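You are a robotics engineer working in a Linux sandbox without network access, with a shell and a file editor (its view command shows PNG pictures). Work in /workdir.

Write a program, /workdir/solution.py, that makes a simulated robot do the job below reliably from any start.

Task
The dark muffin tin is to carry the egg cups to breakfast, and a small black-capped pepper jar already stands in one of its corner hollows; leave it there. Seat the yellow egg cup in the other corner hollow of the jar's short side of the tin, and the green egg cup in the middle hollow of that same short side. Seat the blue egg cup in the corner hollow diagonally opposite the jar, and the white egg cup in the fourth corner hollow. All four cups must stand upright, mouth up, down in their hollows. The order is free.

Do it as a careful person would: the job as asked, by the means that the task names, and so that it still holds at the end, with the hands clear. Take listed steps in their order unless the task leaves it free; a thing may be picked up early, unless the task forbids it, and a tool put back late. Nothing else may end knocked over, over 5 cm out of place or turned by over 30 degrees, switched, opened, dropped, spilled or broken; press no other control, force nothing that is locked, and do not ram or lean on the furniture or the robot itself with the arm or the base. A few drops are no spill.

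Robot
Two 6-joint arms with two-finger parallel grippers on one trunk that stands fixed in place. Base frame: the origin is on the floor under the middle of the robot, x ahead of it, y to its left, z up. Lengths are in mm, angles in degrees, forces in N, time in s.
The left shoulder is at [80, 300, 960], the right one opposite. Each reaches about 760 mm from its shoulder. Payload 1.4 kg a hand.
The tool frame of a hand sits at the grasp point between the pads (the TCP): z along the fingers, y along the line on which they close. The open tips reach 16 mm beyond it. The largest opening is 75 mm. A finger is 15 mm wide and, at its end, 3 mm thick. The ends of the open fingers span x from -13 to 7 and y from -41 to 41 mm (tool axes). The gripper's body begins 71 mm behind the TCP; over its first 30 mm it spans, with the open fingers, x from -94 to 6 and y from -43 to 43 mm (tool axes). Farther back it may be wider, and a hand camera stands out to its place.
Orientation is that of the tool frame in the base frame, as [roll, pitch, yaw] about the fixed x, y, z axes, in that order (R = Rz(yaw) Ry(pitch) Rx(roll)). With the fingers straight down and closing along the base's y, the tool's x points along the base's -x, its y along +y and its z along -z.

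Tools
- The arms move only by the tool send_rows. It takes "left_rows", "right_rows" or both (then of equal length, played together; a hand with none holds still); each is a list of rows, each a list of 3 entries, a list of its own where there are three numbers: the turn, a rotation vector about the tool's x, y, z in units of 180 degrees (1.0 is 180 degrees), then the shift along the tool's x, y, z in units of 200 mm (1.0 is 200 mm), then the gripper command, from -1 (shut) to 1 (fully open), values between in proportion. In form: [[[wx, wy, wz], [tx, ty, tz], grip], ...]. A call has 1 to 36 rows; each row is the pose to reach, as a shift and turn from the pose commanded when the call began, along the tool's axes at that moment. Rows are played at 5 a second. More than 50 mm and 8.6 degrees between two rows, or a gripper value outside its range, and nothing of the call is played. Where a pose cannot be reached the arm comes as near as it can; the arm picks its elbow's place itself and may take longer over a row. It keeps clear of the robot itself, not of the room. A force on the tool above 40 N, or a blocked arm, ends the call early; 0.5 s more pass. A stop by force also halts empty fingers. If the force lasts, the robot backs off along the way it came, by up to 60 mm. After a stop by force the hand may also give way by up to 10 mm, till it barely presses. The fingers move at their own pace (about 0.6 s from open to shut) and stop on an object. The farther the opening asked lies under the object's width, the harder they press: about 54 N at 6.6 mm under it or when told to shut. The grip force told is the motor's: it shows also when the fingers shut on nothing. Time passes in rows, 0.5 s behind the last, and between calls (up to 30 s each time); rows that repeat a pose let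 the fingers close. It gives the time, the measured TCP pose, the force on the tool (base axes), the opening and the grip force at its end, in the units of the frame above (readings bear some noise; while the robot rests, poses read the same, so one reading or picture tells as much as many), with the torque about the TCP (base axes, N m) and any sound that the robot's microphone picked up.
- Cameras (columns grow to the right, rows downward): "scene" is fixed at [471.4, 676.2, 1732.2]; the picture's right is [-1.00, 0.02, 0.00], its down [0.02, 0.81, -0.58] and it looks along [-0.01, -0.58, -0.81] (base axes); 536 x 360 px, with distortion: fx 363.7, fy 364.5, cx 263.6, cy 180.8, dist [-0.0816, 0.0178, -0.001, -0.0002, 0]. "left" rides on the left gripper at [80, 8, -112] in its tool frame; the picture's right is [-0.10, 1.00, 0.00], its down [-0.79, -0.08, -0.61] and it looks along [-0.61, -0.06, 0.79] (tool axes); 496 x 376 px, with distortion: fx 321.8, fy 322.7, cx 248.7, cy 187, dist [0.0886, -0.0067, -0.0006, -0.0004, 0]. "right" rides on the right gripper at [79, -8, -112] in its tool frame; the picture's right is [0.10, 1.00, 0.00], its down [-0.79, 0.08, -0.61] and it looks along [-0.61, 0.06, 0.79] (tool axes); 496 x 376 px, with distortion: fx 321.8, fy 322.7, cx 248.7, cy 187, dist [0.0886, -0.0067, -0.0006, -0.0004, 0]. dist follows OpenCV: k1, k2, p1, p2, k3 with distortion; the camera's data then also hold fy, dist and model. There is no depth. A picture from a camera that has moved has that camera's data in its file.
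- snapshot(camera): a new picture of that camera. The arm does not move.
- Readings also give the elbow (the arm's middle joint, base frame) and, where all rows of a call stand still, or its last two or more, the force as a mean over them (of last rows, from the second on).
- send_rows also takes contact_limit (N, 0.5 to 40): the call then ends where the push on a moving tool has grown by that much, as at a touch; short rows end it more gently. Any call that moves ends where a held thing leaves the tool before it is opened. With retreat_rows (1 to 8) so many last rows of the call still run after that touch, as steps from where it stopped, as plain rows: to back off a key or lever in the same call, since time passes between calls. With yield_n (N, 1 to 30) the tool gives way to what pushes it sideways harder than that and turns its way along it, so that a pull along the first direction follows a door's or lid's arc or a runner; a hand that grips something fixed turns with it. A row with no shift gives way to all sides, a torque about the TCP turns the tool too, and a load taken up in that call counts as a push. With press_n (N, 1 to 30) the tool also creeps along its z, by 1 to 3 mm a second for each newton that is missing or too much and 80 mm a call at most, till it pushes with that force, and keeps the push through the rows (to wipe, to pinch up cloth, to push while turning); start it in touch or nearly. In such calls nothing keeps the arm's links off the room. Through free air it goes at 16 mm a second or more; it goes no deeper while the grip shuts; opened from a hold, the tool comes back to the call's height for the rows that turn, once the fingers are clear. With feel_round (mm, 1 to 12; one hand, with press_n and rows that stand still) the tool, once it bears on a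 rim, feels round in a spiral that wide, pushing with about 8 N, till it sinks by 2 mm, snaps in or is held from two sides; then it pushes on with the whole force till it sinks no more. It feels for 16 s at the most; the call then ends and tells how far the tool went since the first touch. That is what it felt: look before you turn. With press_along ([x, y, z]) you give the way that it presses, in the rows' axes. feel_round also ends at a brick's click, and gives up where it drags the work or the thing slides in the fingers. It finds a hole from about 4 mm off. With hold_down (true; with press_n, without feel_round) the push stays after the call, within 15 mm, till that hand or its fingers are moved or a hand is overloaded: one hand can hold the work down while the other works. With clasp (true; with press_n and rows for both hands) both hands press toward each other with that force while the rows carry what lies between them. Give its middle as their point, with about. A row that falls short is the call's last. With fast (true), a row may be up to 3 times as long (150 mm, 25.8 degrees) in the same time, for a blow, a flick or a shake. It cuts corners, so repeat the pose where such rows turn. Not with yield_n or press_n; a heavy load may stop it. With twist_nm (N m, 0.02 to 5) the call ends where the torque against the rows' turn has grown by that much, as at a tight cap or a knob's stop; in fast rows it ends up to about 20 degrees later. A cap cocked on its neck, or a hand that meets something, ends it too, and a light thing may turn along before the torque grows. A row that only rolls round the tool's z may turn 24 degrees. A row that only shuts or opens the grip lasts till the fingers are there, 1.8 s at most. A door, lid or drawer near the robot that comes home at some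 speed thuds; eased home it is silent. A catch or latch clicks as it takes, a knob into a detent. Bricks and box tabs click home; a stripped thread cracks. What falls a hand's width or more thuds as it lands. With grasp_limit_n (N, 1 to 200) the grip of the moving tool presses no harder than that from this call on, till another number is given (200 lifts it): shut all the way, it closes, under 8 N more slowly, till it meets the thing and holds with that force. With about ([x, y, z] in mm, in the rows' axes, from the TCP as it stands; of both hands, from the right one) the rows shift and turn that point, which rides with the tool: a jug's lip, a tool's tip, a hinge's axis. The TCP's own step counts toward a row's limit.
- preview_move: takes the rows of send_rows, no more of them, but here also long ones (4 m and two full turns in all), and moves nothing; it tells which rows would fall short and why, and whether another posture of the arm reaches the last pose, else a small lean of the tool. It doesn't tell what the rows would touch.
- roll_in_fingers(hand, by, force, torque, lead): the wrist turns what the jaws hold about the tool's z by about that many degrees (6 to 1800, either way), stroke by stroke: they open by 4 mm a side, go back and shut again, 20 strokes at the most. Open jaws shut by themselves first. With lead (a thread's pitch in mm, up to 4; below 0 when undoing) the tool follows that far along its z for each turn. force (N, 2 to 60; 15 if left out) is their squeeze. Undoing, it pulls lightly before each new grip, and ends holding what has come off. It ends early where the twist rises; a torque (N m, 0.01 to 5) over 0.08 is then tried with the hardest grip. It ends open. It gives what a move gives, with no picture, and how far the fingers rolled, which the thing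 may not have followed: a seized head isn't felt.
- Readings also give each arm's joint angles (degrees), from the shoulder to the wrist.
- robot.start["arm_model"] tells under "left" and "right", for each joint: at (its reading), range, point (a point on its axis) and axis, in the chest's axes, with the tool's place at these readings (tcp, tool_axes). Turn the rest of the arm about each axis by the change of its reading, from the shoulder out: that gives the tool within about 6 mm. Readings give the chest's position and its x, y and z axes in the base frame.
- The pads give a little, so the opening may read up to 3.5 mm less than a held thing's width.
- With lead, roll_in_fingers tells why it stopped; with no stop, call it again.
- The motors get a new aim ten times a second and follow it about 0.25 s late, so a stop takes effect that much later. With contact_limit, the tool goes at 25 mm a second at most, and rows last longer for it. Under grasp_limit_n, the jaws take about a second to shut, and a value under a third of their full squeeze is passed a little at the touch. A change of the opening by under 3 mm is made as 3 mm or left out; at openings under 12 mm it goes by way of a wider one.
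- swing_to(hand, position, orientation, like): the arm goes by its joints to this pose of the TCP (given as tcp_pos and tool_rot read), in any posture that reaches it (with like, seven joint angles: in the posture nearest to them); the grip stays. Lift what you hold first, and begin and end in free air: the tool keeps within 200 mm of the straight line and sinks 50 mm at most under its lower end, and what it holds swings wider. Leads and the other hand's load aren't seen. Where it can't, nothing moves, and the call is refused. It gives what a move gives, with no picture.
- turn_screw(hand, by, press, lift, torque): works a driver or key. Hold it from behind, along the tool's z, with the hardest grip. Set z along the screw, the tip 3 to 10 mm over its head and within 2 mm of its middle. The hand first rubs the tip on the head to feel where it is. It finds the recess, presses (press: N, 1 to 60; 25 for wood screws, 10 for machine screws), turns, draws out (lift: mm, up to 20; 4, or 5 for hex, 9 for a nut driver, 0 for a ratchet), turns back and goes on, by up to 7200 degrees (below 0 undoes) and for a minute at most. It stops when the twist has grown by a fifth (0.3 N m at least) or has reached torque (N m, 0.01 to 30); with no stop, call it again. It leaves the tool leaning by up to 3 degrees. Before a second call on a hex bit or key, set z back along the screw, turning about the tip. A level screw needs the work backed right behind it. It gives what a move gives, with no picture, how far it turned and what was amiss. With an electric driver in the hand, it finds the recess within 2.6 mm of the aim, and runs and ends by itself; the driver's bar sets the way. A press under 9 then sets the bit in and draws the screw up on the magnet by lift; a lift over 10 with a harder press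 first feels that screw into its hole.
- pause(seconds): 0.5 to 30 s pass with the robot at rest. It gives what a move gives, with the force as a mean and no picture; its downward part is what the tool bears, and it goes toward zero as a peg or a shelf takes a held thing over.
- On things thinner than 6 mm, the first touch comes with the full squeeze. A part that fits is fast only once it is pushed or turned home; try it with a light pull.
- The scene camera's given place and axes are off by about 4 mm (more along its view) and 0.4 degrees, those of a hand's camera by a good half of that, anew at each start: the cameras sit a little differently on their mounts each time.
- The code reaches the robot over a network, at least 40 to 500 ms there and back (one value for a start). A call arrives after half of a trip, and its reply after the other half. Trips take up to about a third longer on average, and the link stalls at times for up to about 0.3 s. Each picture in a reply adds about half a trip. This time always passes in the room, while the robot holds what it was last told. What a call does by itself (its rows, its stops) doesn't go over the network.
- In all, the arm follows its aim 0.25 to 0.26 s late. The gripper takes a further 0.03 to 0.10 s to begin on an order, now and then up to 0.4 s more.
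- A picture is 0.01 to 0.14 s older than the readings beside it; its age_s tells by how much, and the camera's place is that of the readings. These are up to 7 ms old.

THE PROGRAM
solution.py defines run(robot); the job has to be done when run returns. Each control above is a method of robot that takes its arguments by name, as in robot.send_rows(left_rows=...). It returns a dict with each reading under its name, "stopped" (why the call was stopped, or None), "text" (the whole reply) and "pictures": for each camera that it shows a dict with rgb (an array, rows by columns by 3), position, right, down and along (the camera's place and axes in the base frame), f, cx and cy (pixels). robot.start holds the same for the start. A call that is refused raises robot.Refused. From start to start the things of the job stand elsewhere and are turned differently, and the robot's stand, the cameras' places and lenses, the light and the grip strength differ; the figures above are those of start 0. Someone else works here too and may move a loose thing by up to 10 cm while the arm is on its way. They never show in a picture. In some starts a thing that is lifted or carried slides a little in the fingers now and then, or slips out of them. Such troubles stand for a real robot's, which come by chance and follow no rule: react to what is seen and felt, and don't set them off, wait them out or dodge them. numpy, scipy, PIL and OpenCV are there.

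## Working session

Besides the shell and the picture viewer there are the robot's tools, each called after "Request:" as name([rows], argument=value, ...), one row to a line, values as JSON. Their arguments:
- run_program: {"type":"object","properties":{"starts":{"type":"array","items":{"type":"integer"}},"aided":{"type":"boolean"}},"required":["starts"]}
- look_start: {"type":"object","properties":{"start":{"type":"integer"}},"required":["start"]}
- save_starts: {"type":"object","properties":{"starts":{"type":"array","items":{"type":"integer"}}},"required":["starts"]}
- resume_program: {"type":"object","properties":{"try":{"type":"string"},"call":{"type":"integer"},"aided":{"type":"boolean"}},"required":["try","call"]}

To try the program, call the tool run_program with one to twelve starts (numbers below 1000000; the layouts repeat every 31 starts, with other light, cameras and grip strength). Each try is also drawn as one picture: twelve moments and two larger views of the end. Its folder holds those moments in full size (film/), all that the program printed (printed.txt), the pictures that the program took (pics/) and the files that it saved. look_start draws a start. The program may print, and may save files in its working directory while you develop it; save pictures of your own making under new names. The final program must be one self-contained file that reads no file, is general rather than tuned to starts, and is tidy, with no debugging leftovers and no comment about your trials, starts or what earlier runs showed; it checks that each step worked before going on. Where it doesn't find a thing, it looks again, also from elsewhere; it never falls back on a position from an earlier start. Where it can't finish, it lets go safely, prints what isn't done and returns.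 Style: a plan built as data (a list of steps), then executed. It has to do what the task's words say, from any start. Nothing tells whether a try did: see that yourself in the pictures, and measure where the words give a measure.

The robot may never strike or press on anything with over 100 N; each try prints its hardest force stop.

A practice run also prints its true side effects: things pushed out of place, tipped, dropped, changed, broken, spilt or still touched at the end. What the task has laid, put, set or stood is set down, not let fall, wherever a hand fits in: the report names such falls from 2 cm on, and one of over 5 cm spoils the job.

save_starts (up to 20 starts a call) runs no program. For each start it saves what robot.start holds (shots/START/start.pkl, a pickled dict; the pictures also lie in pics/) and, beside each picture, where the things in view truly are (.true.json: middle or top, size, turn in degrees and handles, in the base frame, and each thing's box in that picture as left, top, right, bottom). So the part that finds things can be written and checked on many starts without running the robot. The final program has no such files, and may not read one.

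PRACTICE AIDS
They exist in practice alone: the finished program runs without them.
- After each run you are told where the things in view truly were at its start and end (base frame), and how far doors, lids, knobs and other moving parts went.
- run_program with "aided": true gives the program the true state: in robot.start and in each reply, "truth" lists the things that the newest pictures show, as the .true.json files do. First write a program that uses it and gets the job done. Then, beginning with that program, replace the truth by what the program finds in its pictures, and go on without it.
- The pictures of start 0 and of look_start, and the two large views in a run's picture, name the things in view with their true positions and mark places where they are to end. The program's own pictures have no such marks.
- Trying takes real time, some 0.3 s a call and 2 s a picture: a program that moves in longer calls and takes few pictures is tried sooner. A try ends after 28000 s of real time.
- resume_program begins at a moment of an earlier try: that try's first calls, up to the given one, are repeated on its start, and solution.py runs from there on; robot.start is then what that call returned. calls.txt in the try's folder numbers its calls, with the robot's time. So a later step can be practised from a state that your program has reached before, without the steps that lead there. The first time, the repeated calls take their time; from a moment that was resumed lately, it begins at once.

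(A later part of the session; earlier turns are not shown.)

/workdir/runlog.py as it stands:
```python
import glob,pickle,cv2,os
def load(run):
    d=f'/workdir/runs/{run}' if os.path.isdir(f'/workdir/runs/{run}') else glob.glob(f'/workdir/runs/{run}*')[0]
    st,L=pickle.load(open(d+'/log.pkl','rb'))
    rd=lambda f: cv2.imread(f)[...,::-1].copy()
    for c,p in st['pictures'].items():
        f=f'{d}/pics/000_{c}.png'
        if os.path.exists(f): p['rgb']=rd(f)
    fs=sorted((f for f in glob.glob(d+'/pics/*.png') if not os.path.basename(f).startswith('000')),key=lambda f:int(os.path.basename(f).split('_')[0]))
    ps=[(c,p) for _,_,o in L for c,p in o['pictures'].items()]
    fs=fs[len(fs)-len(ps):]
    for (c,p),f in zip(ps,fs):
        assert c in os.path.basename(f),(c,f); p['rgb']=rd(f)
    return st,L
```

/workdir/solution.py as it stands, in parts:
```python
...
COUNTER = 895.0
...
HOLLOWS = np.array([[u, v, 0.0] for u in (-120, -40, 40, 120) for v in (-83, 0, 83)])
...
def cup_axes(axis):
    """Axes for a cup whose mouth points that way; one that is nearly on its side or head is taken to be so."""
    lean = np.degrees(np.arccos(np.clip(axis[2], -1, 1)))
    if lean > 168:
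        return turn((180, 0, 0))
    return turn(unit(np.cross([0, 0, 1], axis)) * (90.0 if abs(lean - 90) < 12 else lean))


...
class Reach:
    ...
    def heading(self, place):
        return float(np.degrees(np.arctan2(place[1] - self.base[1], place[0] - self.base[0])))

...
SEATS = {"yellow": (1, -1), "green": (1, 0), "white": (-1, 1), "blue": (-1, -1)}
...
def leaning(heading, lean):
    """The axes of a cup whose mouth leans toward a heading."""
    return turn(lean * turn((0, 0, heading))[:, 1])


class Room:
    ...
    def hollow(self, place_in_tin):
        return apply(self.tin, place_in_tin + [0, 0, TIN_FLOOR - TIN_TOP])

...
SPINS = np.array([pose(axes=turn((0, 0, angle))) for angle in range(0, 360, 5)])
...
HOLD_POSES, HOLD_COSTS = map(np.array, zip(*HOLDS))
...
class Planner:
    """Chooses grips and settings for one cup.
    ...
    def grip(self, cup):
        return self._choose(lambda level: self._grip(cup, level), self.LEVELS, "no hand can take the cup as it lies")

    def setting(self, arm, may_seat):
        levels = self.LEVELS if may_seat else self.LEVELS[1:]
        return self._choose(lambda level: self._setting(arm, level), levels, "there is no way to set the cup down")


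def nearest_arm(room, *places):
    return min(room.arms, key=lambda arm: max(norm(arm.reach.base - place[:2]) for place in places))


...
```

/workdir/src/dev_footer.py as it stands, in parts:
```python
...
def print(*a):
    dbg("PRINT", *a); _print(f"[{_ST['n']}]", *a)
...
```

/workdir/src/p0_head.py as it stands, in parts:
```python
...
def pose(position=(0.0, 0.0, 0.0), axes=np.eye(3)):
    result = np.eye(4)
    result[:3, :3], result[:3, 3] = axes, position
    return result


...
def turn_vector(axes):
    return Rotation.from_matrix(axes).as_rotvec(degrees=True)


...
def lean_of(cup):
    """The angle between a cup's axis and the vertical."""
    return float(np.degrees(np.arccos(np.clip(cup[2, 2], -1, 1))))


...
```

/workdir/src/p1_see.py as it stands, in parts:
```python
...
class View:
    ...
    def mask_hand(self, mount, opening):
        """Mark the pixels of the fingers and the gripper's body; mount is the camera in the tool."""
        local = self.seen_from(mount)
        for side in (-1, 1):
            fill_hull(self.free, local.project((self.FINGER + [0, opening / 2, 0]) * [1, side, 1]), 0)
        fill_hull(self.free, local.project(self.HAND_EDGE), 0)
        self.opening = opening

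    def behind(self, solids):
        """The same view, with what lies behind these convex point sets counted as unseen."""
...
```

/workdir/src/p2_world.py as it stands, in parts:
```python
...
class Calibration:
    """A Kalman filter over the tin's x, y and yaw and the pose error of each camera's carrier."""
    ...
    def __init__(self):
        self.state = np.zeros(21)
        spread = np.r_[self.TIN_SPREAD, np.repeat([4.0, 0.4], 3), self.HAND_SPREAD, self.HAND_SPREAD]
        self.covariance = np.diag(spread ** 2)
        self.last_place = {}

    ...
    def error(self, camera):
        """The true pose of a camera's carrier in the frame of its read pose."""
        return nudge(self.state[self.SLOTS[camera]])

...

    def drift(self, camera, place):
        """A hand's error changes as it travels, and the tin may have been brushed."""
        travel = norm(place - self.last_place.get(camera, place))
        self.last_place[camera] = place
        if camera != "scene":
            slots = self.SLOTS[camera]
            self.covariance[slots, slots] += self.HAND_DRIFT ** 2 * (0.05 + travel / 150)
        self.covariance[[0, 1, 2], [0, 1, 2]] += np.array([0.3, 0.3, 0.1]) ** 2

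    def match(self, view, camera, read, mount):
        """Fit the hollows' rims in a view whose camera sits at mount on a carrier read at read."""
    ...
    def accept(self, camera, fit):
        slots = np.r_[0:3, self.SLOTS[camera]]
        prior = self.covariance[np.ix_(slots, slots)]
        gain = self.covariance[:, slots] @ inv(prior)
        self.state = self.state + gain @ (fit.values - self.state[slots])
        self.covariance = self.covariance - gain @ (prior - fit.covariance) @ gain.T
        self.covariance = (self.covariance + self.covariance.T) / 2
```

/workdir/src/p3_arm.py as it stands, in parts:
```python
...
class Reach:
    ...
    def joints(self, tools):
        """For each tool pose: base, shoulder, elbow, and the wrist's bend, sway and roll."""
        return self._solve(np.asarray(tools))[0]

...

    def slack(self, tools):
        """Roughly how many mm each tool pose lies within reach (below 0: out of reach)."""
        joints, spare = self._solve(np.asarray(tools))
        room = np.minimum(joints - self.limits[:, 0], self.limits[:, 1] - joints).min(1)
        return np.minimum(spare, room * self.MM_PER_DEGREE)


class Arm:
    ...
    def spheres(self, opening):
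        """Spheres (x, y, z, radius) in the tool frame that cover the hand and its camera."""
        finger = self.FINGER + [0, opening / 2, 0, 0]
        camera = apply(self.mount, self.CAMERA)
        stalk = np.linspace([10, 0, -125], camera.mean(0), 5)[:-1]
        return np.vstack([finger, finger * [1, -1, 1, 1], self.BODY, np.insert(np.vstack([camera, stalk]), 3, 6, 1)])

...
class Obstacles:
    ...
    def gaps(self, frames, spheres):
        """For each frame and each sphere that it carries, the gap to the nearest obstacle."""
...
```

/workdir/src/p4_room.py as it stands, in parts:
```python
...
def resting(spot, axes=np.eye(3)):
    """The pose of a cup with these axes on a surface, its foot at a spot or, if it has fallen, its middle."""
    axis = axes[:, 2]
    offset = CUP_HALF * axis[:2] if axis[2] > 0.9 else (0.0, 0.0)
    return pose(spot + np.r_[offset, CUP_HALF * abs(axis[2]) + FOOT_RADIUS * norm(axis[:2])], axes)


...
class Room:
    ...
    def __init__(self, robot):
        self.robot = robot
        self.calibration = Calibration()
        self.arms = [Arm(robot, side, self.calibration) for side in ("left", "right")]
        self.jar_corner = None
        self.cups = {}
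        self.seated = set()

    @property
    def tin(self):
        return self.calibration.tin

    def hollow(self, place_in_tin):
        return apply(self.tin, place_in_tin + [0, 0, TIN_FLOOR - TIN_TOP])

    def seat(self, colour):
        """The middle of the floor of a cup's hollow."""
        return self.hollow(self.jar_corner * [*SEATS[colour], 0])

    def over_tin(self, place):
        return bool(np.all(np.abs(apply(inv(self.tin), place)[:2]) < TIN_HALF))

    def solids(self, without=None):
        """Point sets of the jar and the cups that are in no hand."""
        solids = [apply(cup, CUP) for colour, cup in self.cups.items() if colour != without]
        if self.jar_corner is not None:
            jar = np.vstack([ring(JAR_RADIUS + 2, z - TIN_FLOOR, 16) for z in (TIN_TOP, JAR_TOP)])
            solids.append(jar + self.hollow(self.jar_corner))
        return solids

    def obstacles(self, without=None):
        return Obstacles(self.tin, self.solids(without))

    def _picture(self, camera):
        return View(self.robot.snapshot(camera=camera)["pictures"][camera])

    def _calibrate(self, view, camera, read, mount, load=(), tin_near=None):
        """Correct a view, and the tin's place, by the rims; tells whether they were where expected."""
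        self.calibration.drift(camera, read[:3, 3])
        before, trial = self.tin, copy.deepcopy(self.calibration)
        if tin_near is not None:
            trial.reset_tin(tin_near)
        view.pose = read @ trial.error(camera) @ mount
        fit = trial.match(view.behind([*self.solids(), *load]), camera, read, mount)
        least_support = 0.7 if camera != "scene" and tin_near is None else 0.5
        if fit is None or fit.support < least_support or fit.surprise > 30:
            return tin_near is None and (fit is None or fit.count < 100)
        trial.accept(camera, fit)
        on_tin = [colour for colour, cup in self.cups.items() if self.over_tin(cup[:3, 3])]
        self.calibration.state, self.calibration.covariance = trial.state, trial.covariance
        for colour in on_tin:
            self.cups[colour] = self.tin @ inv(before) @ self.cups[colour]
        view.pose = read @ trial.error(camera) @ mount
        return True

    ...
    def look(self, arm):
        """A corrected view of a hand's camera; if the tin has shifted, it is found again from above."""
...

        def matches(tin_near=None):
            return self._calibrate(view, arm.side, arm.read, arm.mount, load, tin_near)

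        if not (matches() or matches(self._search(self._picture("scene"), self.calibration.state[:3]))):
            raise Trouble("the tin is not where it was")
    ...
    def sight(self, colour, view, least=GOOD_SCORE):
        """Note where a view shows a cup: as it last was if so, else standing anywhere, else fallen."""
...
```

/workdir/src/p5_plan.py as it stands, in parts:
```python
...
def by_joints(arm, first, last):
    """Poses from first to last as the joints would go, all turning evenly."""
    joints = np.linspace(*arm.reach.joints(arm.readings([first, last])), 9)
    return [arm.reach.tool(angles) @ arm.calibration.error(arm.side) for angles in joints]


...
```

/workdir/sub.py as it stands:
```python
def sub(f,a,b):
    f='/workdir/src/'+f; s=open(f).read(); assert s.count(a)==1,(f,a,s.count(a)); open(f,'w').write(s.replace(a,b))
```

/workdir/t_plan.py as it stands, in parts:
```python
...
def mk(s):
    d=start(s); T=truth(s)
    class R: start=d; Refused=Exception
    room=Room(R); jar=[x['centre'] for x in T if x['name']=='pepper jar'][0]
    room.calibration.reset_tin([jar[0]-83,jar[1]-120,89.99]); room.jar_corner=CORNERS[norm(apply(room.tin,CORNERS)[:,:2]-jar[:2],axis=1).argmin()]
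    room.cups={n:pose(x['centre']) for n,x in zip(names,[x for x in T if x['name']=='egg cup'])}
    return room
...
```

```bash
cd /workdir && ls runs/018_start327/pics | grep png | tr '\n' ' '; cat pic.py; cat build.sh; cat src/dev_footer.py | head -80
```

```text
000_left.png 000_right.png 000_scene.png 004_scene.png 006_left.png 009_left.png 013_left.png 015_left.png 018_left.png 026_left.png 028_left.png 031_left.png 033_left.png 037_left.png 040_left.png 043_left.png 048_left.png 052_left.png 054_left.png 057_left.png 059_left.png 062_left.png 064_left.png 069_left.png 076_left.png 079_left.png 083_left.png 084_scene.png 088_left.png 092_right.png 096_right.png 098_right.png 100_right.png 104_right.png 106_right.png 108_right.png 113_right.png 116_right.png 119_right.png 121_right.png 126_right.png 131_right.png 133_right.png 136_right.png 142_right.png 145_scene.png 148_right.png 152_left.png 154_left.png 157_left.png 159_left.png 162_left.png 164_left.png # pic.py RUN first last cols scale : pictures of my log by my call numbers
import sys,glob,pickle,cv2,numpy as np
run,a,b=sys.argv[1],int(sys.argv[2]),int(sys.argv[3]); cols=int(sys.argv[4]) if len(sys.argv)>4 else 4; sc=float(sys.argv[5]) if len(sys.argv)>5 else .8
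import runlog; st,L=runlog.load(run)
ims=[]
for n,(name,kw,out) in enumerate(L,1):
    if a<=n<=b:
        for cam,p in out.get('pictures',{}).items():
            im=np.asarray(p['rgb'])[...,::-1].astype(np.uint8)
            if cam!='scene': im=im[::-1,::-1]
            im=cv2.resize(np.ascontiguousarray(im),(int(496*sc),int(376*sc)),interpolation=cv2.INTER_AREA if sc<1 else cv2.INTER_CUBIC)
            cv2.putText(im,f'{n} {cam}',(5,20),0,.6,(0,255,255),2); ims.append(im)
cols=min(cols,len(ims))
while len(ims)%cols: ims.append(ims[0]*0)
cv2.imwrite('/workdir/view/s.png',np.vstack([np.hstack(ims[i:i+cols]) for i in range(0,len(ims),cols)]))
#!/bin/bash
cd /workdir
cat src/p[0-9]_*.py > solution.py
[ "$1" = final ] || cat src/dev_footer.py >> solution.py
[ -n "$2" ] && cat "$2" >> solution.py
python3 -c "import ast;ast.parse(open('solution.py').read())" && wc -l solution.py


# ---- development only
import pickle, time, traceback, sys
np.set_printoptions(precision=1, suppress=True, linewidth=220)
_LOG = []; _OUT = []; _ST = {"n": 0, "truth": None, "t": 0}
_print = print
def dbg(*a): _OUT.append(f"[{_ST['n']} t{_ST['t']:.0f}] " + " ".join(str(x) for x in a))
def print(*a):
    dbg("PRINT", *a); _print(f"[{_ST['n']}]", *a)
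class _Rec:
    def __init__(s, r): s._r = r; s.start = r.start; s.Refused = r.Refused
    def __getattr__(s, name):
        f = getattr(s._r, name)
        def call(**kw):
            _ST["n"] += 1
            out = f(**kw); _LOG.append((name, kw, out)); _ST["t"] = out.get("time_s", _ST["t"])
            if out.get("truth"): _ST["truth"] = out["truth"]
            [dbg("TEXT", l) for l in out.get("text", "").splitlines() if "sound" in l.lower() or "hear" in l.lower() or "short" in l.lower()]
            return out
        return call
def _wrap(owner, name, after):
    f = owner[name] if isinstance(owner, dict) else getattr(owner, name)
    def g(*a, **k):
        r = f(*a, **k); after(r, *a, **k); return r
    if isinstance(owner, dict): owner[name] = g
    else: setattr(owner, name, g)
def _pitch(t): return round(float(np.degrees(np.arccos(-t[2, 2]))), 1)
def _true(p):
    t = _ST["truth"]; t = t["things"] if isinstance(t, dict) else t
    c = [x for x in t or [] if x["name"] == "egg cup" and "centre" in x]
    if not c: return ""
    x = min(c, key=lambda x: norm(np.array(x["centre"]) - p)); return f"true {x['centre']} tilt {x.get('tilt')} err {p - x['centre']}"
_wrap(Arm, "_play", lambda r, a, aims, **k: dbg("play", a.side[0], len(aims), "tool", a.tool[:3, 3], "p", _pitch(a.tool), "lag", a.aim[:3, 3] - a.read[:3, 3], "w", a.opening, "F", _LOG[-1][2][a.side + "_ft_force"], _LOG[-1][2][a.side + "_finger_force"]))
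_wrap(Calibration, "match", lambda f, s, v, cam, *a: dbg("match", cam, f"sup {f.support:.2f} n {f.count} x2 {f.surprise:.0f}", "tin", f.values[:3], "err", f.values[3:]) if f else None)
def _best(r, room, c, v, **k):
    p = room.cups.get(c); dbg("  sight", c, r, *([p[:3, 3], f"lean {lean_of(p):.0f} score {_ST.get('score', {}).get(p[:3, 3].tobytes(), _ST.get('top', 0)):.2f}", _true(p[:3, 3]), "seated" * (c in room.seated)] if r else []))
_wrap(Room, "sight", _best)
_wrap(CupFinder, "fit", lambda r, *a, **k: (_ST.setdefault("score", {}).update({r.pose[:3, 3].tobytes(): r.score}), _ST.update(last=r.score, top=r.score)) if r else None)
_wrap(Planner, "grip", lambda g, p, cup: dbg("GRIP", g.arm.side, f"cost {g.cost:.1f} pitch", _pitch(cup @ g.tool), "open", g.opening, "joints", g.arm.reach.joints([cup @ g.tool])[0]))
_wrap(Planner, "setting", lambda s, p, a, *r: dbg("SET", s.in_hollow, f"cost {s.cost:.1f} lean {lean_of(s.cup):.0f}", s.cup[:3, 3], "joints", a.reach.joints([s.cup @ inv(a.held)])[0]))
_wrap(globals(), "measure_hold", lambda v, room, a: dbg("  held", f"score {_ST['last']:.2f} rim", apply(a.held, [0, 0, 21]), "axis", np.degrees(np.arctan2(-a.held[0, 2], -a.held[2, 2])).round(1), np.degrees(np.arcsin(a.held[1, 2])).round(1), f"lean {lean_of(a.tool @ a.held):.0f} foot off seat", apply(a.tool @ a.held, [0, 0, -22]) - room.seat(a.load), _true((a.tool @ a.held)[:3, 3])))
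def _mv(r, a, goals, sp): _LOG[-1][2]["goal"] = a.readings(goals)[-1]; _OUT[-1] += f" miss {a.tool[:3, 3] - goals[-1][:3, 3]}"
_wrap(Arm, "move", _mv)
def _strip(o): return {**o, 'pictures': {c: {k: v for k, v in p.items() if k != 'rgb'} for c, p in o.get('pictures', {}).items()}}
def _keep(v, room, arm=None, **k):
    _LOG[-1][2]["view"] = dict(pose=v.pose, tool=v.tool, opening=v.opening, tin=room.tin, jar=room.jar_corner, cups=dict(room.cups), **(dict(mount=arm.mount, load=arm.load, held=arm.held) if isinstance(arm, Arm) else {}))
_wrap(Room, "look", _keep); _wrap(Room, "look_over", _keep); _wrap(Room, "search_for_tin", lambda v, r: v and _keep(v, r))
def _aims(r, a, aims, **k): _LOG[-1][2]["aims"] = np.array(aims)[-36:]; _LOG[-1][2]["side"] = a.side
_wrap(Arm, "_play", _aims)
_run = run
def run(robot):
    t0 = time.process_time()
    try: _run(_Rec(robot))
    except Exception: dbg(traceback.format_exc()); _print(traceback.format_exc()[-900:])
    finally:
        dbg("cpu", time.process_time() - t0)
        open("debug.txt", "w").write("\n".join(_OUT) + "\n")
        if type(robot).__name__ != "Replay": pickle.dump((_strip(robot.start), [(n, k, _strip(o)) for n, k, o in _LOG]), open("log.pkl", "wb"))
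```

```bash
cd /workdir && cat > pics2.py <<'E'
# pics2.py RUN first last cols scale : pictures of a run by their file numbers
import sys,glob,cv2,numpy as np,os
run,a,b=sys.argv[1],int(sys.argv[2]),int(sys.argv[3]); cols=int(sys.argv[4]) if len(sys.argv)>4 else 4; sc=float(sys.argv[5]) if len(sys.argv)>5 else .8
ims=[]
for f in sorted(glob.glob(f'runs/{run}/pics/*.png')):
    n,cam=os.path.basename(f)[:-4].split('_')
    if a<=int(n)<=b:
        im=cv2.imread(f)
        if cam!='scene': im=im[::-1,::-1]
        im=cv2.resize(np.ascontiguousarray(im),(int(496*sc),int(376*sc)),interpolation=cv2.INTER_AREA if sc<1 else cv2.INTER_CUBIC)
        cv2.putText(im,f'{n} {cam}',(5,20),0,.6,(0,255,255),2); ims.append(im)
cols=min(cols,len(ims))
while len(ims)%cols: ims.append(ims[0]*0)
cv2.imwrite('/workdir/view/s.png',np.vstack([np.hstack(ims[i:i+cols]) for i in range(0,len(ims),cols)]))
E
python pics2.py 018_start327 18 88 5 0.75
```

```text
(no output)
```

View /workdir/view/s.png

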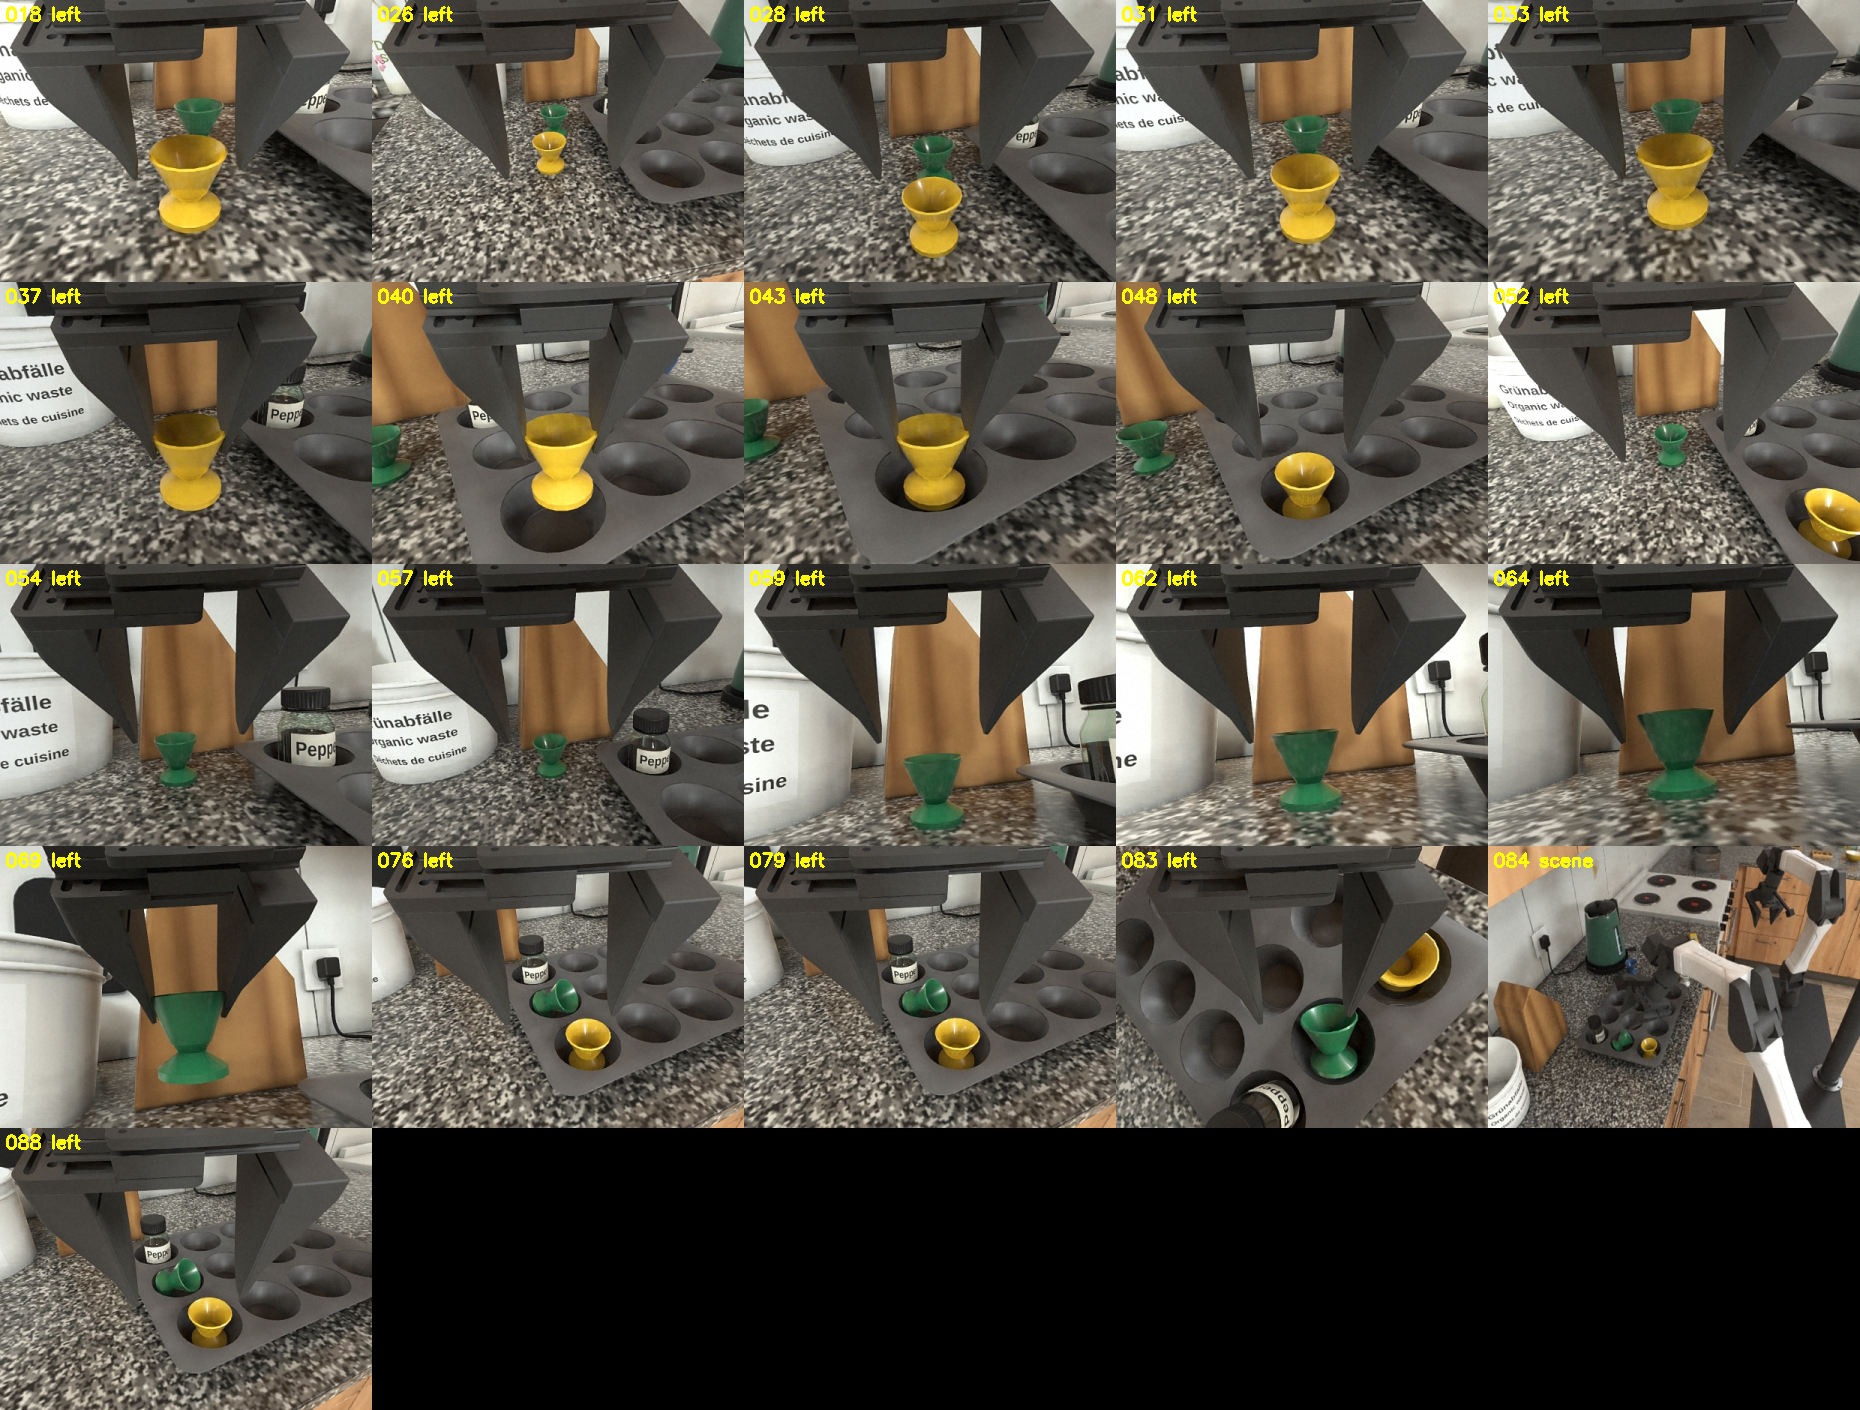

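```bash
cd /workdir && cat t_fall.py; echo ------; cat lib.py | head -60; echo ------; cat runlog.py; echo -----; cat src/x_drop.py; cat runs/018_start327/pics/083_left.json; ls shots | tr '\n' ' '
```

```text
from t_plan import mk
from lib import *
import sys, multiprocessing as mp
def trial(i):
    rng=np.random.default_rng(i); s=int(rng.integers(31)); room=mk(s); order=list(SEATS); k=int(rng.integers(4)); c=order[k]
    for o in order[:k]: room.cups[o]=resting(room.seat(o))
    end=1 if k<2 else -1; T=room.tin[:3,3]; kind=sys.argv[1]
    while True:
        if kind in('counter','head'): spot=np.r_[T[0]+rng.uniform(-140,130),T[1]+end*rng.uniform(205,310),COUNTER]; lean=90 if kind=='counter' else 180
        else:
            spot=room.hollow(HOLLOWS[rng.integers(12)]); lean={'stand':0,'tilt':rng.uniform(15,60),'lie':90}[kind]
            if (spot[1]-T[1])*end<0: continue
        if all(norm(x.mean(0)[:2]-spot[:2])>50 for x in room.solids(c)): break
    h=rng.uniform(0,360); cup=resting(spot,leaning(h,lean)); out=f'{i} s{s} {c:6} {cup[:3,3].round()} h{h:.0f} lean{lean:.0f}:'; t0=time.time(); ok=False
    try:
        for n in range(4):
            room.cups[c]=cup; P=Planner(room,c); g=P.grip(cup); a=g.arm; a.held=inv(g.tool); S=P.setting(a,True)
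            hi=int(np.argmin([min(norm((sp@inv(H)-g.tool)) for sp in SPINS) for H in HOLD_POSES]))
            out+=f' {a.side[0]}{g.cost:.0f}/H{hi}'
            if S.in_hollow: ok=True; out+=f' seat lean {lean_of(S.cup):.0f}'; break
            cup=pose(S.cup[:3,3],np.eye(3) if lean_of(S.cup)<30 else cup_axes(S.cup[:3,2]))
            if lean_of(S.cup)<30: cup[2,3]=917
    except Trouble as e: out+=f' FAIL {e}'
    return ok,out+f' {time.time()-t0:.0f}s'
if __name__=='__main__':
    with mp.Pool(2) as P: R=P.map(trial,range(int(sys.argv[2])))
    for ok,o in R:
        if not ok or len(sys.argv)>3: print(o)
    print(sum(r[0] for r in R),'of',len(R))
------
import glob,pickle,json,time
for _f in ('p0_head','p1_see','p2_world','p3_arm','p4_room','p5_plan','p6_job'):
    try: _s=open(f'/workdir/src/{_f}.py').read()
    except FileNotFoundError: continue
    exec(compile(_s,f'/workdir/src/{_f}.py','exec'))
np.set_printoptions(precision=2,suppress=True,linewidth=200)
def start(s): return pickle.load(open(f'/workdir/shots/{s}/start.pkl','rb'))
def truth(s): return json.load(open(f'/workdir/shots/{s}/pics/000_scene.true.json'))['things']
def read_tool(d,side): return pose(d[side+'_tcp_pos'],Rotation.from_euler('xyz',d[side+'_tool_rot'],degrees=True).as_matrix())
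def big(v,k): return cv2.resize(np.clip(v.rgb[...,::-1],0,255).astype(np.uint8),None,fx=k,fy=k,interpolation=cv2.INTER_CUBIC)
def dots(im,uv,k,col=(0,0,255)):
    for u in np.reshape(uv,(-1,2)):
        if np.all(np.abs(u)<2000): cv2.circle(im,(int((u[0]+.5)*k*16-8),int((u[1]+.5)*k*16-8)),14,col,-1,cv2.LINE_AA,4)
def grid(ims,cols,out='/workdir/view/z.png'):
    ims=list(ims)
    while len(ims)%cols: ims.append(ims[0]*0)
    cv2.imwrite(out,np.vstack([np.hstack(ims[i:i+cols]) for i in range(0,len(ims),cols)]))
------
import glob,pickle,cv2,os
def load(run):
    d=f'/workdir/runs/{run}' if os.path.isdir(f'/workdir/runs/{run}') else glob.glob(f'/workdir/runs/{run}*')[0]
    st,L=pickle.load(open(d+'/log.pkl','rb'))
    rd=lambda f: cv2.imread(f)[...,::-1].copy()
    for c,p in st['pictures'].items():
        f=f'{d}/pics/000_{c}.png'
        if os.path.exists(f): p['rgb']=rd(f)
    fs=sorted((f for f in glob.glob(d+'/pics/*.png') if not os.path.basename(f).startswith('000')),key=lambda f:int(os.path.basename(f).split('_')[0]))
    ps=[(c,p) for _,_,o in L for c,p in o['pictures'].items()]
    fs=fs[len(fs)-len(ps):]
    for (c,p),f in zip(ps,fs):
        assert c in os.path.basename(f),(c,f); p['rgb']=rd(f)
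    return st,L
-----

# ---- practice test: let go once per cup part way along the carry
_carry = carry; _dropped = set()
def carry(room, arm, goal):
    c = arm.load
    if c not in _dropped:
        _dropped.add(c)
        rng = np.random.default_rng(int(abs(arm.read[0, 3] * 1000 + arm.read[1, 3] * 77)))
        first = arm.tool
        fs = [f for f in np.linspace(0, 1, 40) if np.all(np.abs(apply(inv(room.tin), (between(first, goal, f) @ arm.held)[:3, 3])[:2]) < TIN_HALF + 18)]
        f = rng.choice(fs[:-5])
        _carry(room, arm, between(first, goal, f))
        arm.set_opening(56); arm.move([backed(arm.tool, 20)], SLOW); arm.set_opening(0.0)
        raise Trouble(f"TEST drop at {f:.2f}")
    _carry(room, arm, goal)
{"position": [542.4, 120.7, 1133.5], "right": [0.6767, -0.7091, 0.198], "down": [-0.7356, -0.6623, 0.1424], "along": [0.0301, -0.242, -0.9698], "f": 321.8, "cx": 248.7, "cy": 187.0, "fy": 322.7, "dist": [0.0886, -0.0067, -0.0006, -0.0004, 0], "model": "radial", "age_s": 0.033}0 1 10 11 12 123 13 14 15 16 17 18 19 2 20 201 202 203 204 205 206 207 208 209 21 210 211 212 213 214 22 23 24 25 26 27 28 29 3 30 31 4 5 6 61 62 7 8 9 92 93 
```

```bash
cd /workdir && cat t_plan.py | head -30; cat > t_327.py <<'E'
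from t_plan import mk
from lib import *
def pic(run,n,cam):
    d=json.load(open(f'runs/{run}/pics/{n:03d}_{cam}.json')); d['rgb']=cv2.imread(f'runs/{run}/pics/{n:03d}_{cam}.png')[...,::-1].copy(); return d
room=mk(327%31)
room.cups={'yellow':resting(room.seat('yellow'))}
a=room.arms[0]
class R:
    def snapshot(s,camera): return {'pictures':{camera:pic('018_start327',s.n,camera)}}
room.robot=R()
print(room.tin[:3,3], room.seat('green'))
a.opening=62
ims=[]
for n in (48,52,76,79,83,88,152,154,157,159,162,164):
    room.robot.n=n
    v=room._picture('left'); a.read=v.pose@inv(a.given_mount); v.mask_hand(a.mount,a.opening); v.tool=a.tool
    cal=copy.deepcopy(room.calibration); cal.drift('left',a.read[:3,3])
    f=cal.match(v.behind(room.solids()),'left',a.read,a.mount)
    print(n,'joints',a.reach.joints([a.read])[0],'sup %.2f n %d x2 %.0f'%(f.support,f.count,f.surprise),f.values)
    if n==83:
        cal.covariance[9:15,9:15]+=np.diag(cal.HAND_SPREAD**2)
        f=cal.match(v.behind(room.solids()),'left',a.read,a.mount)
        print('   wide','sup %.2f n %d x2 %.0f'%(f.support,f.count,f.surprise),f.values)
        cal.accept('left',f); keep=room.calibration.state,room.calibration.covariance
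        room.calibration.state,room.calibration.covariance=cal.state,cal.covariance
    ok=room._calibrate(v,'left',a.read,a.mount); v.tool=a.tool
    if n>60:
        room.cups.setdefault('green',resting(room.seat('green')))
        room.sight('green',v); c=room.cups['green']
        print('   green',c[:3,3],'lean %.0f heading %.0f'%(lean_of(c),np.degrees(np.arctan2(c[1,2],c[0,2]))))
        pickle.dump(c,open(f'/tmp/green{n}.pkl','wb'))
    if n==83: room.calibration.state,room.calibration.covariance=keep
E
python t_327.py
```

```text
from lib import *
import sys
names=['white','green','yellow','blue']
def pit(t): return round(float(np.degrees(np.arccos(-t[2,2]))))
def mk(s):
    d=start(s); T=truth(s)
    class R: start=d; Refused=Exception
    room=Room(R); jar=[x['centre'] for x in T if x['name']=='pepper jar'][0]
    room.calibration.reset_tin([jar[0]-83,jar[1]-120,89.99]); room.jar_corner=CORNERS[norm(apply(room.tin,CORNERS)[:,:2]-jar[:2],axis=1).argmin()]
    room.cups={n:pose(x['centre']) for n,x in zip(names,[x for x in T if x['name']=='egg cup'])}
    return room
if __name__=='__main__':
  for s in [0,0,1,3,6,14,15,17,20,23,25,30]:
    room=mk(s)
    if s==0 and 'o' in globals(): room.cups['green']=pose([760,430,917])
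    o=f'{s:2d}'; t0=time.time()
    for c in SEATS:
        P=Planner(room,c)
        try: g=P.grip(room.cups[c])
        except Trouble as e: o+=f' {c} FAIL'; continue
        a=g.arm; tool=room.cups[c]@g.tool; a.held=inv(g.tool); st=P.setting(a,True); pl=st.cup@g.tool
        G=lambda t,w: P.obstacles.gaps(t,a.spheres(w))
        o+=f' | {c[0]} {a.side[0]} c{g.cost:4.1f} p{pit(tool)}/{pit(pl)} o{g.opening:.0f} r{a.reach.joints([tool])[0,5]:3.0f}/{a.reach.joints([pl])[0,5]:3.0f} g{G(tool,g.opening).min():3.0f}/{G(pl,52)[:22].min():2.0f},{G(pl,52)[22:].min():2.0f}'+('' if st.in_hollow else 'STAGE')
        room.cups[c]=resting(room.seat(c))
    print(o,f'{time.time()-t0:.1f}s')
[560. -20. 928.] [560.02 100.   899.  ]
48 joints [-25.13  26.7   57.11  76.13   2.89   0.58] sup 0.49 n 325 x2 1 [563.81 -22.52  89.06   1.03   0.06   0.95  -0.07   0.68  -1.04]
52 joints [-9.22 34.39 32.39 97.43  3.29  1.2 ] sup 0.85 n 236 x2 6 [560.92 -17.19  90.26  -1.29  -0.19  -4.84   3.47  -5.26  -0.31]
76 joints [-21.97  26.63  44.45  95.49   3.99   2.2 ] sup 0.92 n 428 x2 5 [561.13 -19.55  89.04  -6.03  -2.19  -4.57   3.73  -5.3    0.59]
   green [563.94 100.24 927.9 ] lean 57 heading -136
79 joints [-22.23  26.81  44.16  95.89   3.86   1.87] sup 0.91 n 374 x2 1 [561.23 -19.6   88.96  -6.36  -2.24  -4.86   3.65  -5.3    0.56]
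   green [564.85  99.96 927.21] lean 56 heading -137
83 joints [-35.4   46.22  32.61  84.19  26.56 -96.45] sup 0.44 n 248 x2 16 [557.93  -8.8   89.44   0.79   6.58  -4.03   3.11  -5.26   1.  ]
   wide sup 0.78 n 256 x2 9 [562.31 -15.8   89.43  -4.51   2.55  -5.26  -4.89  -3.48  -1.54]
   green [563.53 104.56 926.63] lean 56 heading -139
88 joints [-22.31  27.1   43.38  97.1    3.82   1.78] sup 0.92 n 369 x2 2 [561.37 -19.58  88.94  -6.4   -3.79  -4.77   3.59  -5.27   0.95]
   green [564.28 100.47 927.95] lean 57 heading -136
152 joints [-23.42  16.14  58.75  92.53   3.41   0.66] sup 0.93 n 292 x2 5 [562.96 -17.56  89.38  -6.73  -2.19  -4.89   3.3   -5.41   0.12]
   green [565.81 101.64 927.24] lean 57 heading -135
154 joints [-21.75  26.79  43.57  96.65   3.38   0.22] sup 0.92 n 371 x2 2 [563.83 -16.69  89.55  -6.54  -2.31  -4.95   3.28  -5.33   0.19]
   green [567.07 102.62 926.6 ] lean 56 heading -137
157 joints [-21.77  27.23  43.26  96.69   3.39   0.44] sup 0.93 n 368 x2 0 [563.85 -16.77  89.56  -6.47  -2.22  -4.91   3.25  -5.35   0.22]
   green [566.69 102.54 926.83] lean 56 heading -136
159 joints [-21.75  27.27  43.16  96.71   3.38   0.45] sup 0.91 n 374 x2 0 [563.82 -16.82  89.56  -6.46  -2.18  -4.91   3.24  -5.37   0.22]
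   green [566.74 102.46 926.84] lean 57 heading -136
162 joints [-21.73  27.52  42.91  96.75   3.34   0.45] sup 0.92 n 372 x2 0 [563.82 -16.85  89.57  -6.44  -2.16  -4.92   3.25  -5.37   0.23]
   green [566.3  102.56 927.13] lean 56 heading -135
164 joints [-21.67  27.2   43.68  96.82   2.88   0.42] sup 0.91 n 365 x2 0 [563.62 -16.83  89.56  -6.49  -2.28  -4.96   3.26  -5.37   0.25]
   green [565.5  103.01 927.6 ] lean 56 heading -135
```

```bash
cd /workdir && cp -r src src_v017 && cp solution.py solution_v017.py && cat > t_fall.py <<'E'
from t_plan import mk
from lib import *
import sys, multiprocessing as mp
def trial(i):
    rng=np.random.default_rng(i); s=int(rng.integers(31)); room=mk(s); order=list(SEATS); k=int(rng.integers(4)); c=order[k]
    for o in order[:k]: room.cups[o]=resting(room.seat(o))
    end=1 if k<2 else -1; T=room.tin[:3,3]; kind=sys.argv[1]
    while True:
        if kind in('counter','head'): spot=np.r_[T[0]+rng.uniform(-140,130),T[1]+end*rng.uniform(205,310),COUNTER]; lean=90 if kind=='counter' else 180
        else:
            spot=room.hollow(HOLLOWS[rng.integers(12)]) if rng.random()<.5 else room.seat(c)
            lean={'stand':0,'tilt':rng.uniform(15,50),'wedge':57,'lie':90,'down':123,'flip':180}[kind]
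            if (spot[1]-T[1])*end<100: continue
        if all(norm(x.mean(0)[:2]-spot[:2])>50 for x in room.solids(c)): break
    h=rng.uniform(0,360); cup=resting(spot,leaning(h,lean)); a=nearest_arm(room,spot)
    out=f'{i} s{s} {c:6} {cup[:3,3].round()} r{norm(spot[:2]-a.reach.base):.0f} h{(h-a.reach.heading(spot)+180)%360-180:.0f} lean{lean:.0f}:'; t0=time.time(); ok=False
    try:
        for n in range(4):
            room.cups[c]=cup; P=Planner(room,c); g=P.grip(cup); a=g.arm; a.held=inv(g.tool); S=P.setting(a,True)
            hi=int(np.argmin([min(norm((sp@inv(H)-g.tool)) for sp in SPINS) for H in HOLD_POSES]))
            out+=f' {a.side[0]}{g.cost:.0f}/H{hi}'
            if S.in_hollow: ok=True; out+=f' seat lean {lean_of(S.cup):.0f}'; break
            cup=pose(S.cup[:3,3],np.eye(3) if lean_of(S.cup)<30 else cup_axes(S.cup[:3,2]))
            if lean_of(S.cup)<30: cup[2,3]=917
    except Trouble as e: out+=f' FAIL {e}'
    return ok,out+f' {time.time()-t0:.0f}s'
if __name__=='__main__':
    with mp.Pool(2) as P: R=P.map(trial,range(int(sys.argv[2])))
    if len(sys.argv)>3:
        for ok,o in R:
            if not ok or sys.argv[3]=='all': print(o)
    print(sys.argv[1],sum(r[0] for r in R),'of',len(R))
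E
export OMP_NUM_THREADS=1 OPENBLAS_NUM_THREADS=1; time (for k in tilt wedge lie down flip counter; do python t_fall.py $k 30; done)
```

```text
tilt 30 of 30
wedge 29 of 30
lie 2 of 30
down 7 of 30
flip 30 of 30
counter 27 of 30
real	8m31.965s
user	15m27.107s
sys	0m44.482s
```

```bash
cd /workdir && grep -n "calibration.error\|\.error(" src/p*.py && cat > /tmp/ed1.py <<'E'
from sub import sub
sub('p3_arm.py','''    def slack(self, tools):''','''    def rolls(self, tools):
        """Each tool pose in the frame that the tool would have if the wrist were not rolled."""
        frames = np.tile(np.eye(4), (len(tools), 1, 1))
        angles = np.outer(self.joints(tools)[:, 5], [0, 0, -1])
        frames[:, :3, :3] = Rotation.from_rotvec(angles, degrees=True).as_matrix()
        frames[:, :3, 3] = self.wrist - frames[:, :3, :3] @ self.wrist
        return frames

    def slack(self, tools):''')
sub('p3_arm.py','''    @property
    def tool(self):
        return self.read @ self.calibration.error(self.side)

    def readings(self, tools):
        return np.asarray(tools) @ inv(self.calibration.error(self.side))
''','''    def _errors(self, readings):
        """The true tool poses in the frames of the read ones; the error arises before the wrist's roll."""
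        rolls = self.reach.rolls(readings)
        return inv(rolls) @ self.calibration.error(self.side) @ rolls

    def true_poses(self, readings):
        return np.asarray(readings) @ self._errors(readings)

    @property
    def tool(self):
        return self.true_poses([self.read])[0]

    def readings(self, tools):
        rough = np.asarray(tools) @ inv(self._errors(tools))
        return np.asarray(tools) @ inv(self._errors(rough))
''')
sub('p4_room.py','''
        def matches(tin_near=None):
            return self._calibrate(view, arm.side, arm.read, arm.mount, load, tin_near)
''','''        roll = arm.reach.rolls([arm.read])[0]

        def matches(tin_near=None):
            return self._calibrate(view, arm.side, arm.read @ inv(roll), roll @ arm.mount, load, tin_near)
''')
sub('p5_plan.py','''    return [arm.reach.tool(angles) @ arm.calibration.error(arm.side) for angles in joints]''',
'''    return list(arm.true_poses([arm.reach.tool(angles) for angles in joints]))''')
E
python /tmp/ed1.py 2>&1 || PYTHONPATH=. python /tmp/ed1.py; grep -n "rolls\|true_poses" src/p*.py
cat > t_327.py <<'E'
from t_plan import mk
from lib import *
def pic(run,n,cam):
    d=json.load(open(f'runs/{run}/pics/{n:03d}_{cam}.json')); d['rgb']=cv2.imread(f'runs/{run}/pics/{n:03d}_{cam}.png')[...,::-1].copy(); return d
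room=mk(327%31)
room.cups={'yellow':resting(room.seat('yellow'))}
a=room.arms[0]
p0=pic('018_start327',0,'left'); 
class R:
    n=0
    def snapshot(s,camera): return {'pictures':{camera:pic('018_start327',s.n if camera=='left' else 84,camera)}}
room.robot=R()
a.opening=62
old=Calibration.match
import t_plan
def m(s,*x):
    f=old(s,*x); print('   sup %.2f n %d x2 %.0f'%(f.support,f.count,f.surprise),f.values); return f
type(room.calibration).match=m
for n in (52,76,79,83,88,152,154):
    room.robot.n=n; print(n)
    v=room.look(a)
    print('   joints',a.reach.joints([a.read])[0], 'roundtrip',np.abs(a.readings([a.tool])[0]-a.read).max())
    if n>60:
        room.cups.setdefault('green',resting(room.seat('green')))
        room.sight('green',v); c=room.cups['green']
        print('   green',c[:3,3]-room.seat('green'),'lean %.0f heading %.0f'%(lean_of(c),np.degrees(np.arctan2(c[1,2],c[0,2]))))
        pickle.dump((c,room.calibration.state),open(f'/tmp/green{n}.pkl','wb'))
E
python t_327.py
```

```text
src/p3_arm.py:123:        return self.read @ self.calibration.error(self.side)
src/p3_arm.py:126:        return np.asarray(tools) @ inv(self.calibration.error(self.side))
src/p4_room.py:68:        view.pose = read @ trial.error(camera) @ mount
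src/p4_room.py:78:        view.pose = read @ trial.error(camera) @ mount
src/p4_room.py:82:        return search_tin(view.seen_from(view.pose @ self.calibration.error("scene")), last)
src/p5_plan.py:183:    return [arm.reach.tool(angles) @ arm.calibration.error(arm.side) for angles in joints]
src/p3_arm.py:81:    def rolls(self, tools):
src/p3_arm.py:131:        rolls = self.reach.rolls(readings)
src/p3_arm.py:132:        return inv(rolls) @ self.calibration.error(self.side) @ rolls
src/p3_arm.py:134:    def true_poses(self, readings):
src/p3_arm.py:139:        return self.true_poses([self.read])[0]
src/p4_room.py:102:        roll = arm.reach.rolls([arm.read])[0]
src/p5_plan.py:183:    return list(arm.true_poses([arm.reach.tool(angles) for angles in joints]))
52
   sup 0.85 n 235 x2 6 [560.93 -17.1   90.25  -1.26  -0.15  -4.71   3.35  -5.35  -0.32]
   joints [-9.22 34.39 32.39 97.43  3.29  1.2 ] roundtrip 0.0015616430043792207
76
   sup 0.93 n 419 x2 5 [561.03 -19.22  89.06  -5.85  -1.79  -4.55   3.52  -5.43   0.56]
   joints [-21.97  26.63  44.45  95.49   3.99   2.2 ] roundtrip 0.004352538107411874
   green [ 0.64 -0.04 29.  ] lean 56 heading -136
79
   sup 0.94 n 389 x2 1 [561.11 -19.35  88.99  -6.15  -1.97  -4.83   3.45  -5.45   0.54]
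   joints [-22.23  26.81  44.16  95.89   3.86   1.87] roundtrip 0.00426742749107234
   green [ 1.36 -0.38 28.3 ] lean 56 heading -137
83
   sup 0.70 n 296 x2 12 [565.61 -19.69  89.7   -7.47  -5.43  -4.94   3.6   -4.57  -0.68]
   sup 0.81 n 297 x2 6 [561.02 -18.46  87.59  -4.4   -6.55  -3.95   3.92  -5.44   0.19]
   joints [-35.4   46.22  32.61  84.19  26.56 -96.45] roundtrip 0.001572045485659146
   green [-0.16  0.35 28.34] lean 57 heading -141
88
   sup 0.93 n 376 x2 26 [564.9  -20.32  89.34  -8.54  -6.3   -4.31   2.99  -5.45   0.22]
   joints [-22.31  27.1   43.38  97.1    3.82   1.78] roundtrip 0.0023047645369729253
   green [ 0.55 -0.33 28.8 ] lean 57 heading -136
152
   sup 0.94 n 324 x2 4 [564.89 -19.85  89.67  -8.51  -5.62  -4.82   2.96  -5.49  -0.28]
   joints [-23.42  16.14  58.75  92.53   3.41   0.66] roundtrip 0.0011616333050028516
   green [ 1.81 -0.84 28.29] lean 57 heading -135
154
   sup 0.93 n 386 x2 2 [564.91 -19.57  89.75  -7.95  -5.72  -4.84   3.08  -5.41  -0.05]
   joints [-21.75  26.79  43.57  96.65   3.38   0.22] roundtrip 0.001700446070117323
   green [ 2.19 -0.73 27.74] lean 56 heading -137
```

```bash
cd /workdir && cat > /tmp/ed2.py <<'E'
from sub import sub
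sub('p2_world.py','''    def drift(self, camera, place):
        """A hand's error changes as it travels, and the tin may have been brushed."""
        travel = norm(place - self.last_place.get(camera, place))
        self.last_place[camera] = place
''','''    def drift(self, camera, now):
        """A hand's error changes as it travels and turns, and the tin may have been brushed."""
        change = inv(self.last_pose.get(camera, now)) @ now
        travel = max(norm(change[:3, 3]), 10 * (norm(turn_vector(change[:3, :3])) - 25))
        self.last_pose[camera] = now
''')
sub('p2_world.py','self.last_place = {}','self.last_pose = {}')
sub('p4_room.py','self.calibration.drift(camera, read[:3, 3])','self.calibration.drift(camera, read @ mount)')
E
PYTHONPATH=. python /tmp/ed2.py; python t_327.py
cat > t_327b.py <<'E'
from t_plan import mk
from lib import *
for n in (76,79,83,88,152,154):
    room=mk(327%31); c,state=pickle.load(open(f'/tmp/green{n}.pkl','rb')); room.calibration.state=state
    room.cups['yellow']=resting(room.seat('yellow')); room.cups['green']=c
    t0=time.time(); P=Planner(room,'green')
    try:
        g=P.grip(c); a=g.arm; t=c@g.tool
        hi=int(np.argmin([min(norm((sp@inv(H)-g.tool)) for sp in SPINS) for H in HOLD_POSES]))
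        print(n,a.side,'cost %.1f'%g.cost,'H',hi,'open',g.opening,'joints',a.reach.joints([t])[0],'gap %.1f'%P.obstacles.gaps(t,a.spheres(g.opening)).min(),'%.0fs'%(time.time()-t0))
    except Exception as e: print(n,e)
E
python t_327b.py
```

```text
52
   sup 0.85 n 235 x2 6 [560.93 -17.1   90.25  -1.26  -0.15  -4.71   3.35  -5.35  -0.32]
   joints [-9.22 34.39 32.39 97.43  3.29  1.2 ] roundtrip 0.0015616430043792207
76
   sup 0.93 n 419 x2 5 [561.12 -19.42  88.99  -6.18  -1.7   -4.41   3.55  -5.44   0.64]
   joints [-21.97  26.63  44.45  95.49   3.99   2.2 ] roundtrip 0.004514961729796596
   green [ 2.84 -1.24 27.12] lean 59 heading -134
79
   sup 0.94 n 391 x2 1 [561.21 -19.57  88.91  -6.5   -1.87  -4.71   3.48  -5.45   0.62]
   joints [-22.23  26.81  44.16  95.89   3.86   1.87] roundtrip 0.004434716950470374
   green [ 2.14 -0.73 27.64] lean 56 heading -138
83
   sup 0.81 n 296 x2 7 [564.01 -19.03  89.43  -5.98  -8.42  -4.17   3.67  -4.7   -1.43]
   joints [-35.4   46.22  32.61  84.19  26.56 -96.45] roundtrip 0.0011289281229664994
   green [-0.02  0.38 27.77] lean 56 heading -139
88
   sup 0.94 n 384 x2 5 [564.95 -19.12  89.7   -8.08  -4.93  -4.28   3.14  -5.39   0.16]
   joints [-22.31  27.1   43.38  97.1    3.82   1.78] roundtrip 0.0026015214448875668
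   green [ 0.86 -0.15 28.78] lean 57 heading -136
152
   sup 0.96 n 322 x2 3 [565.39 -18.43  89.87  -8.39  -4.18  -4.55   3.06  -5.47  -0.35]
   joints [-23.42  16.14  58.75  92.53   3.41   0.66] roundtrip 0.0016176357300992095
   green [ 1.25 -0.59 28.29] lean 57 heading -134
154
   sup 0.95 n 383 x2 2 [565.71 -17.85  89.97  -7.74  -4.3   -4.7    3.09  -5.4   -0.21]
   joints [-21.75  26.79  43.57  96.65   3.38   0.22] roundtrip 0.0016020953756310519
   green [ 2.05 -0.68 27.74] lean 56 heading -137
76 no hand can take the cup as it lies
79 no hand can take the cup as it lies
83 no hand can take the cup as it lies
88 no hand can take the cup as it lies
152 no hand can take the cup as it lies
154 no hand can take the cup as it lies
```

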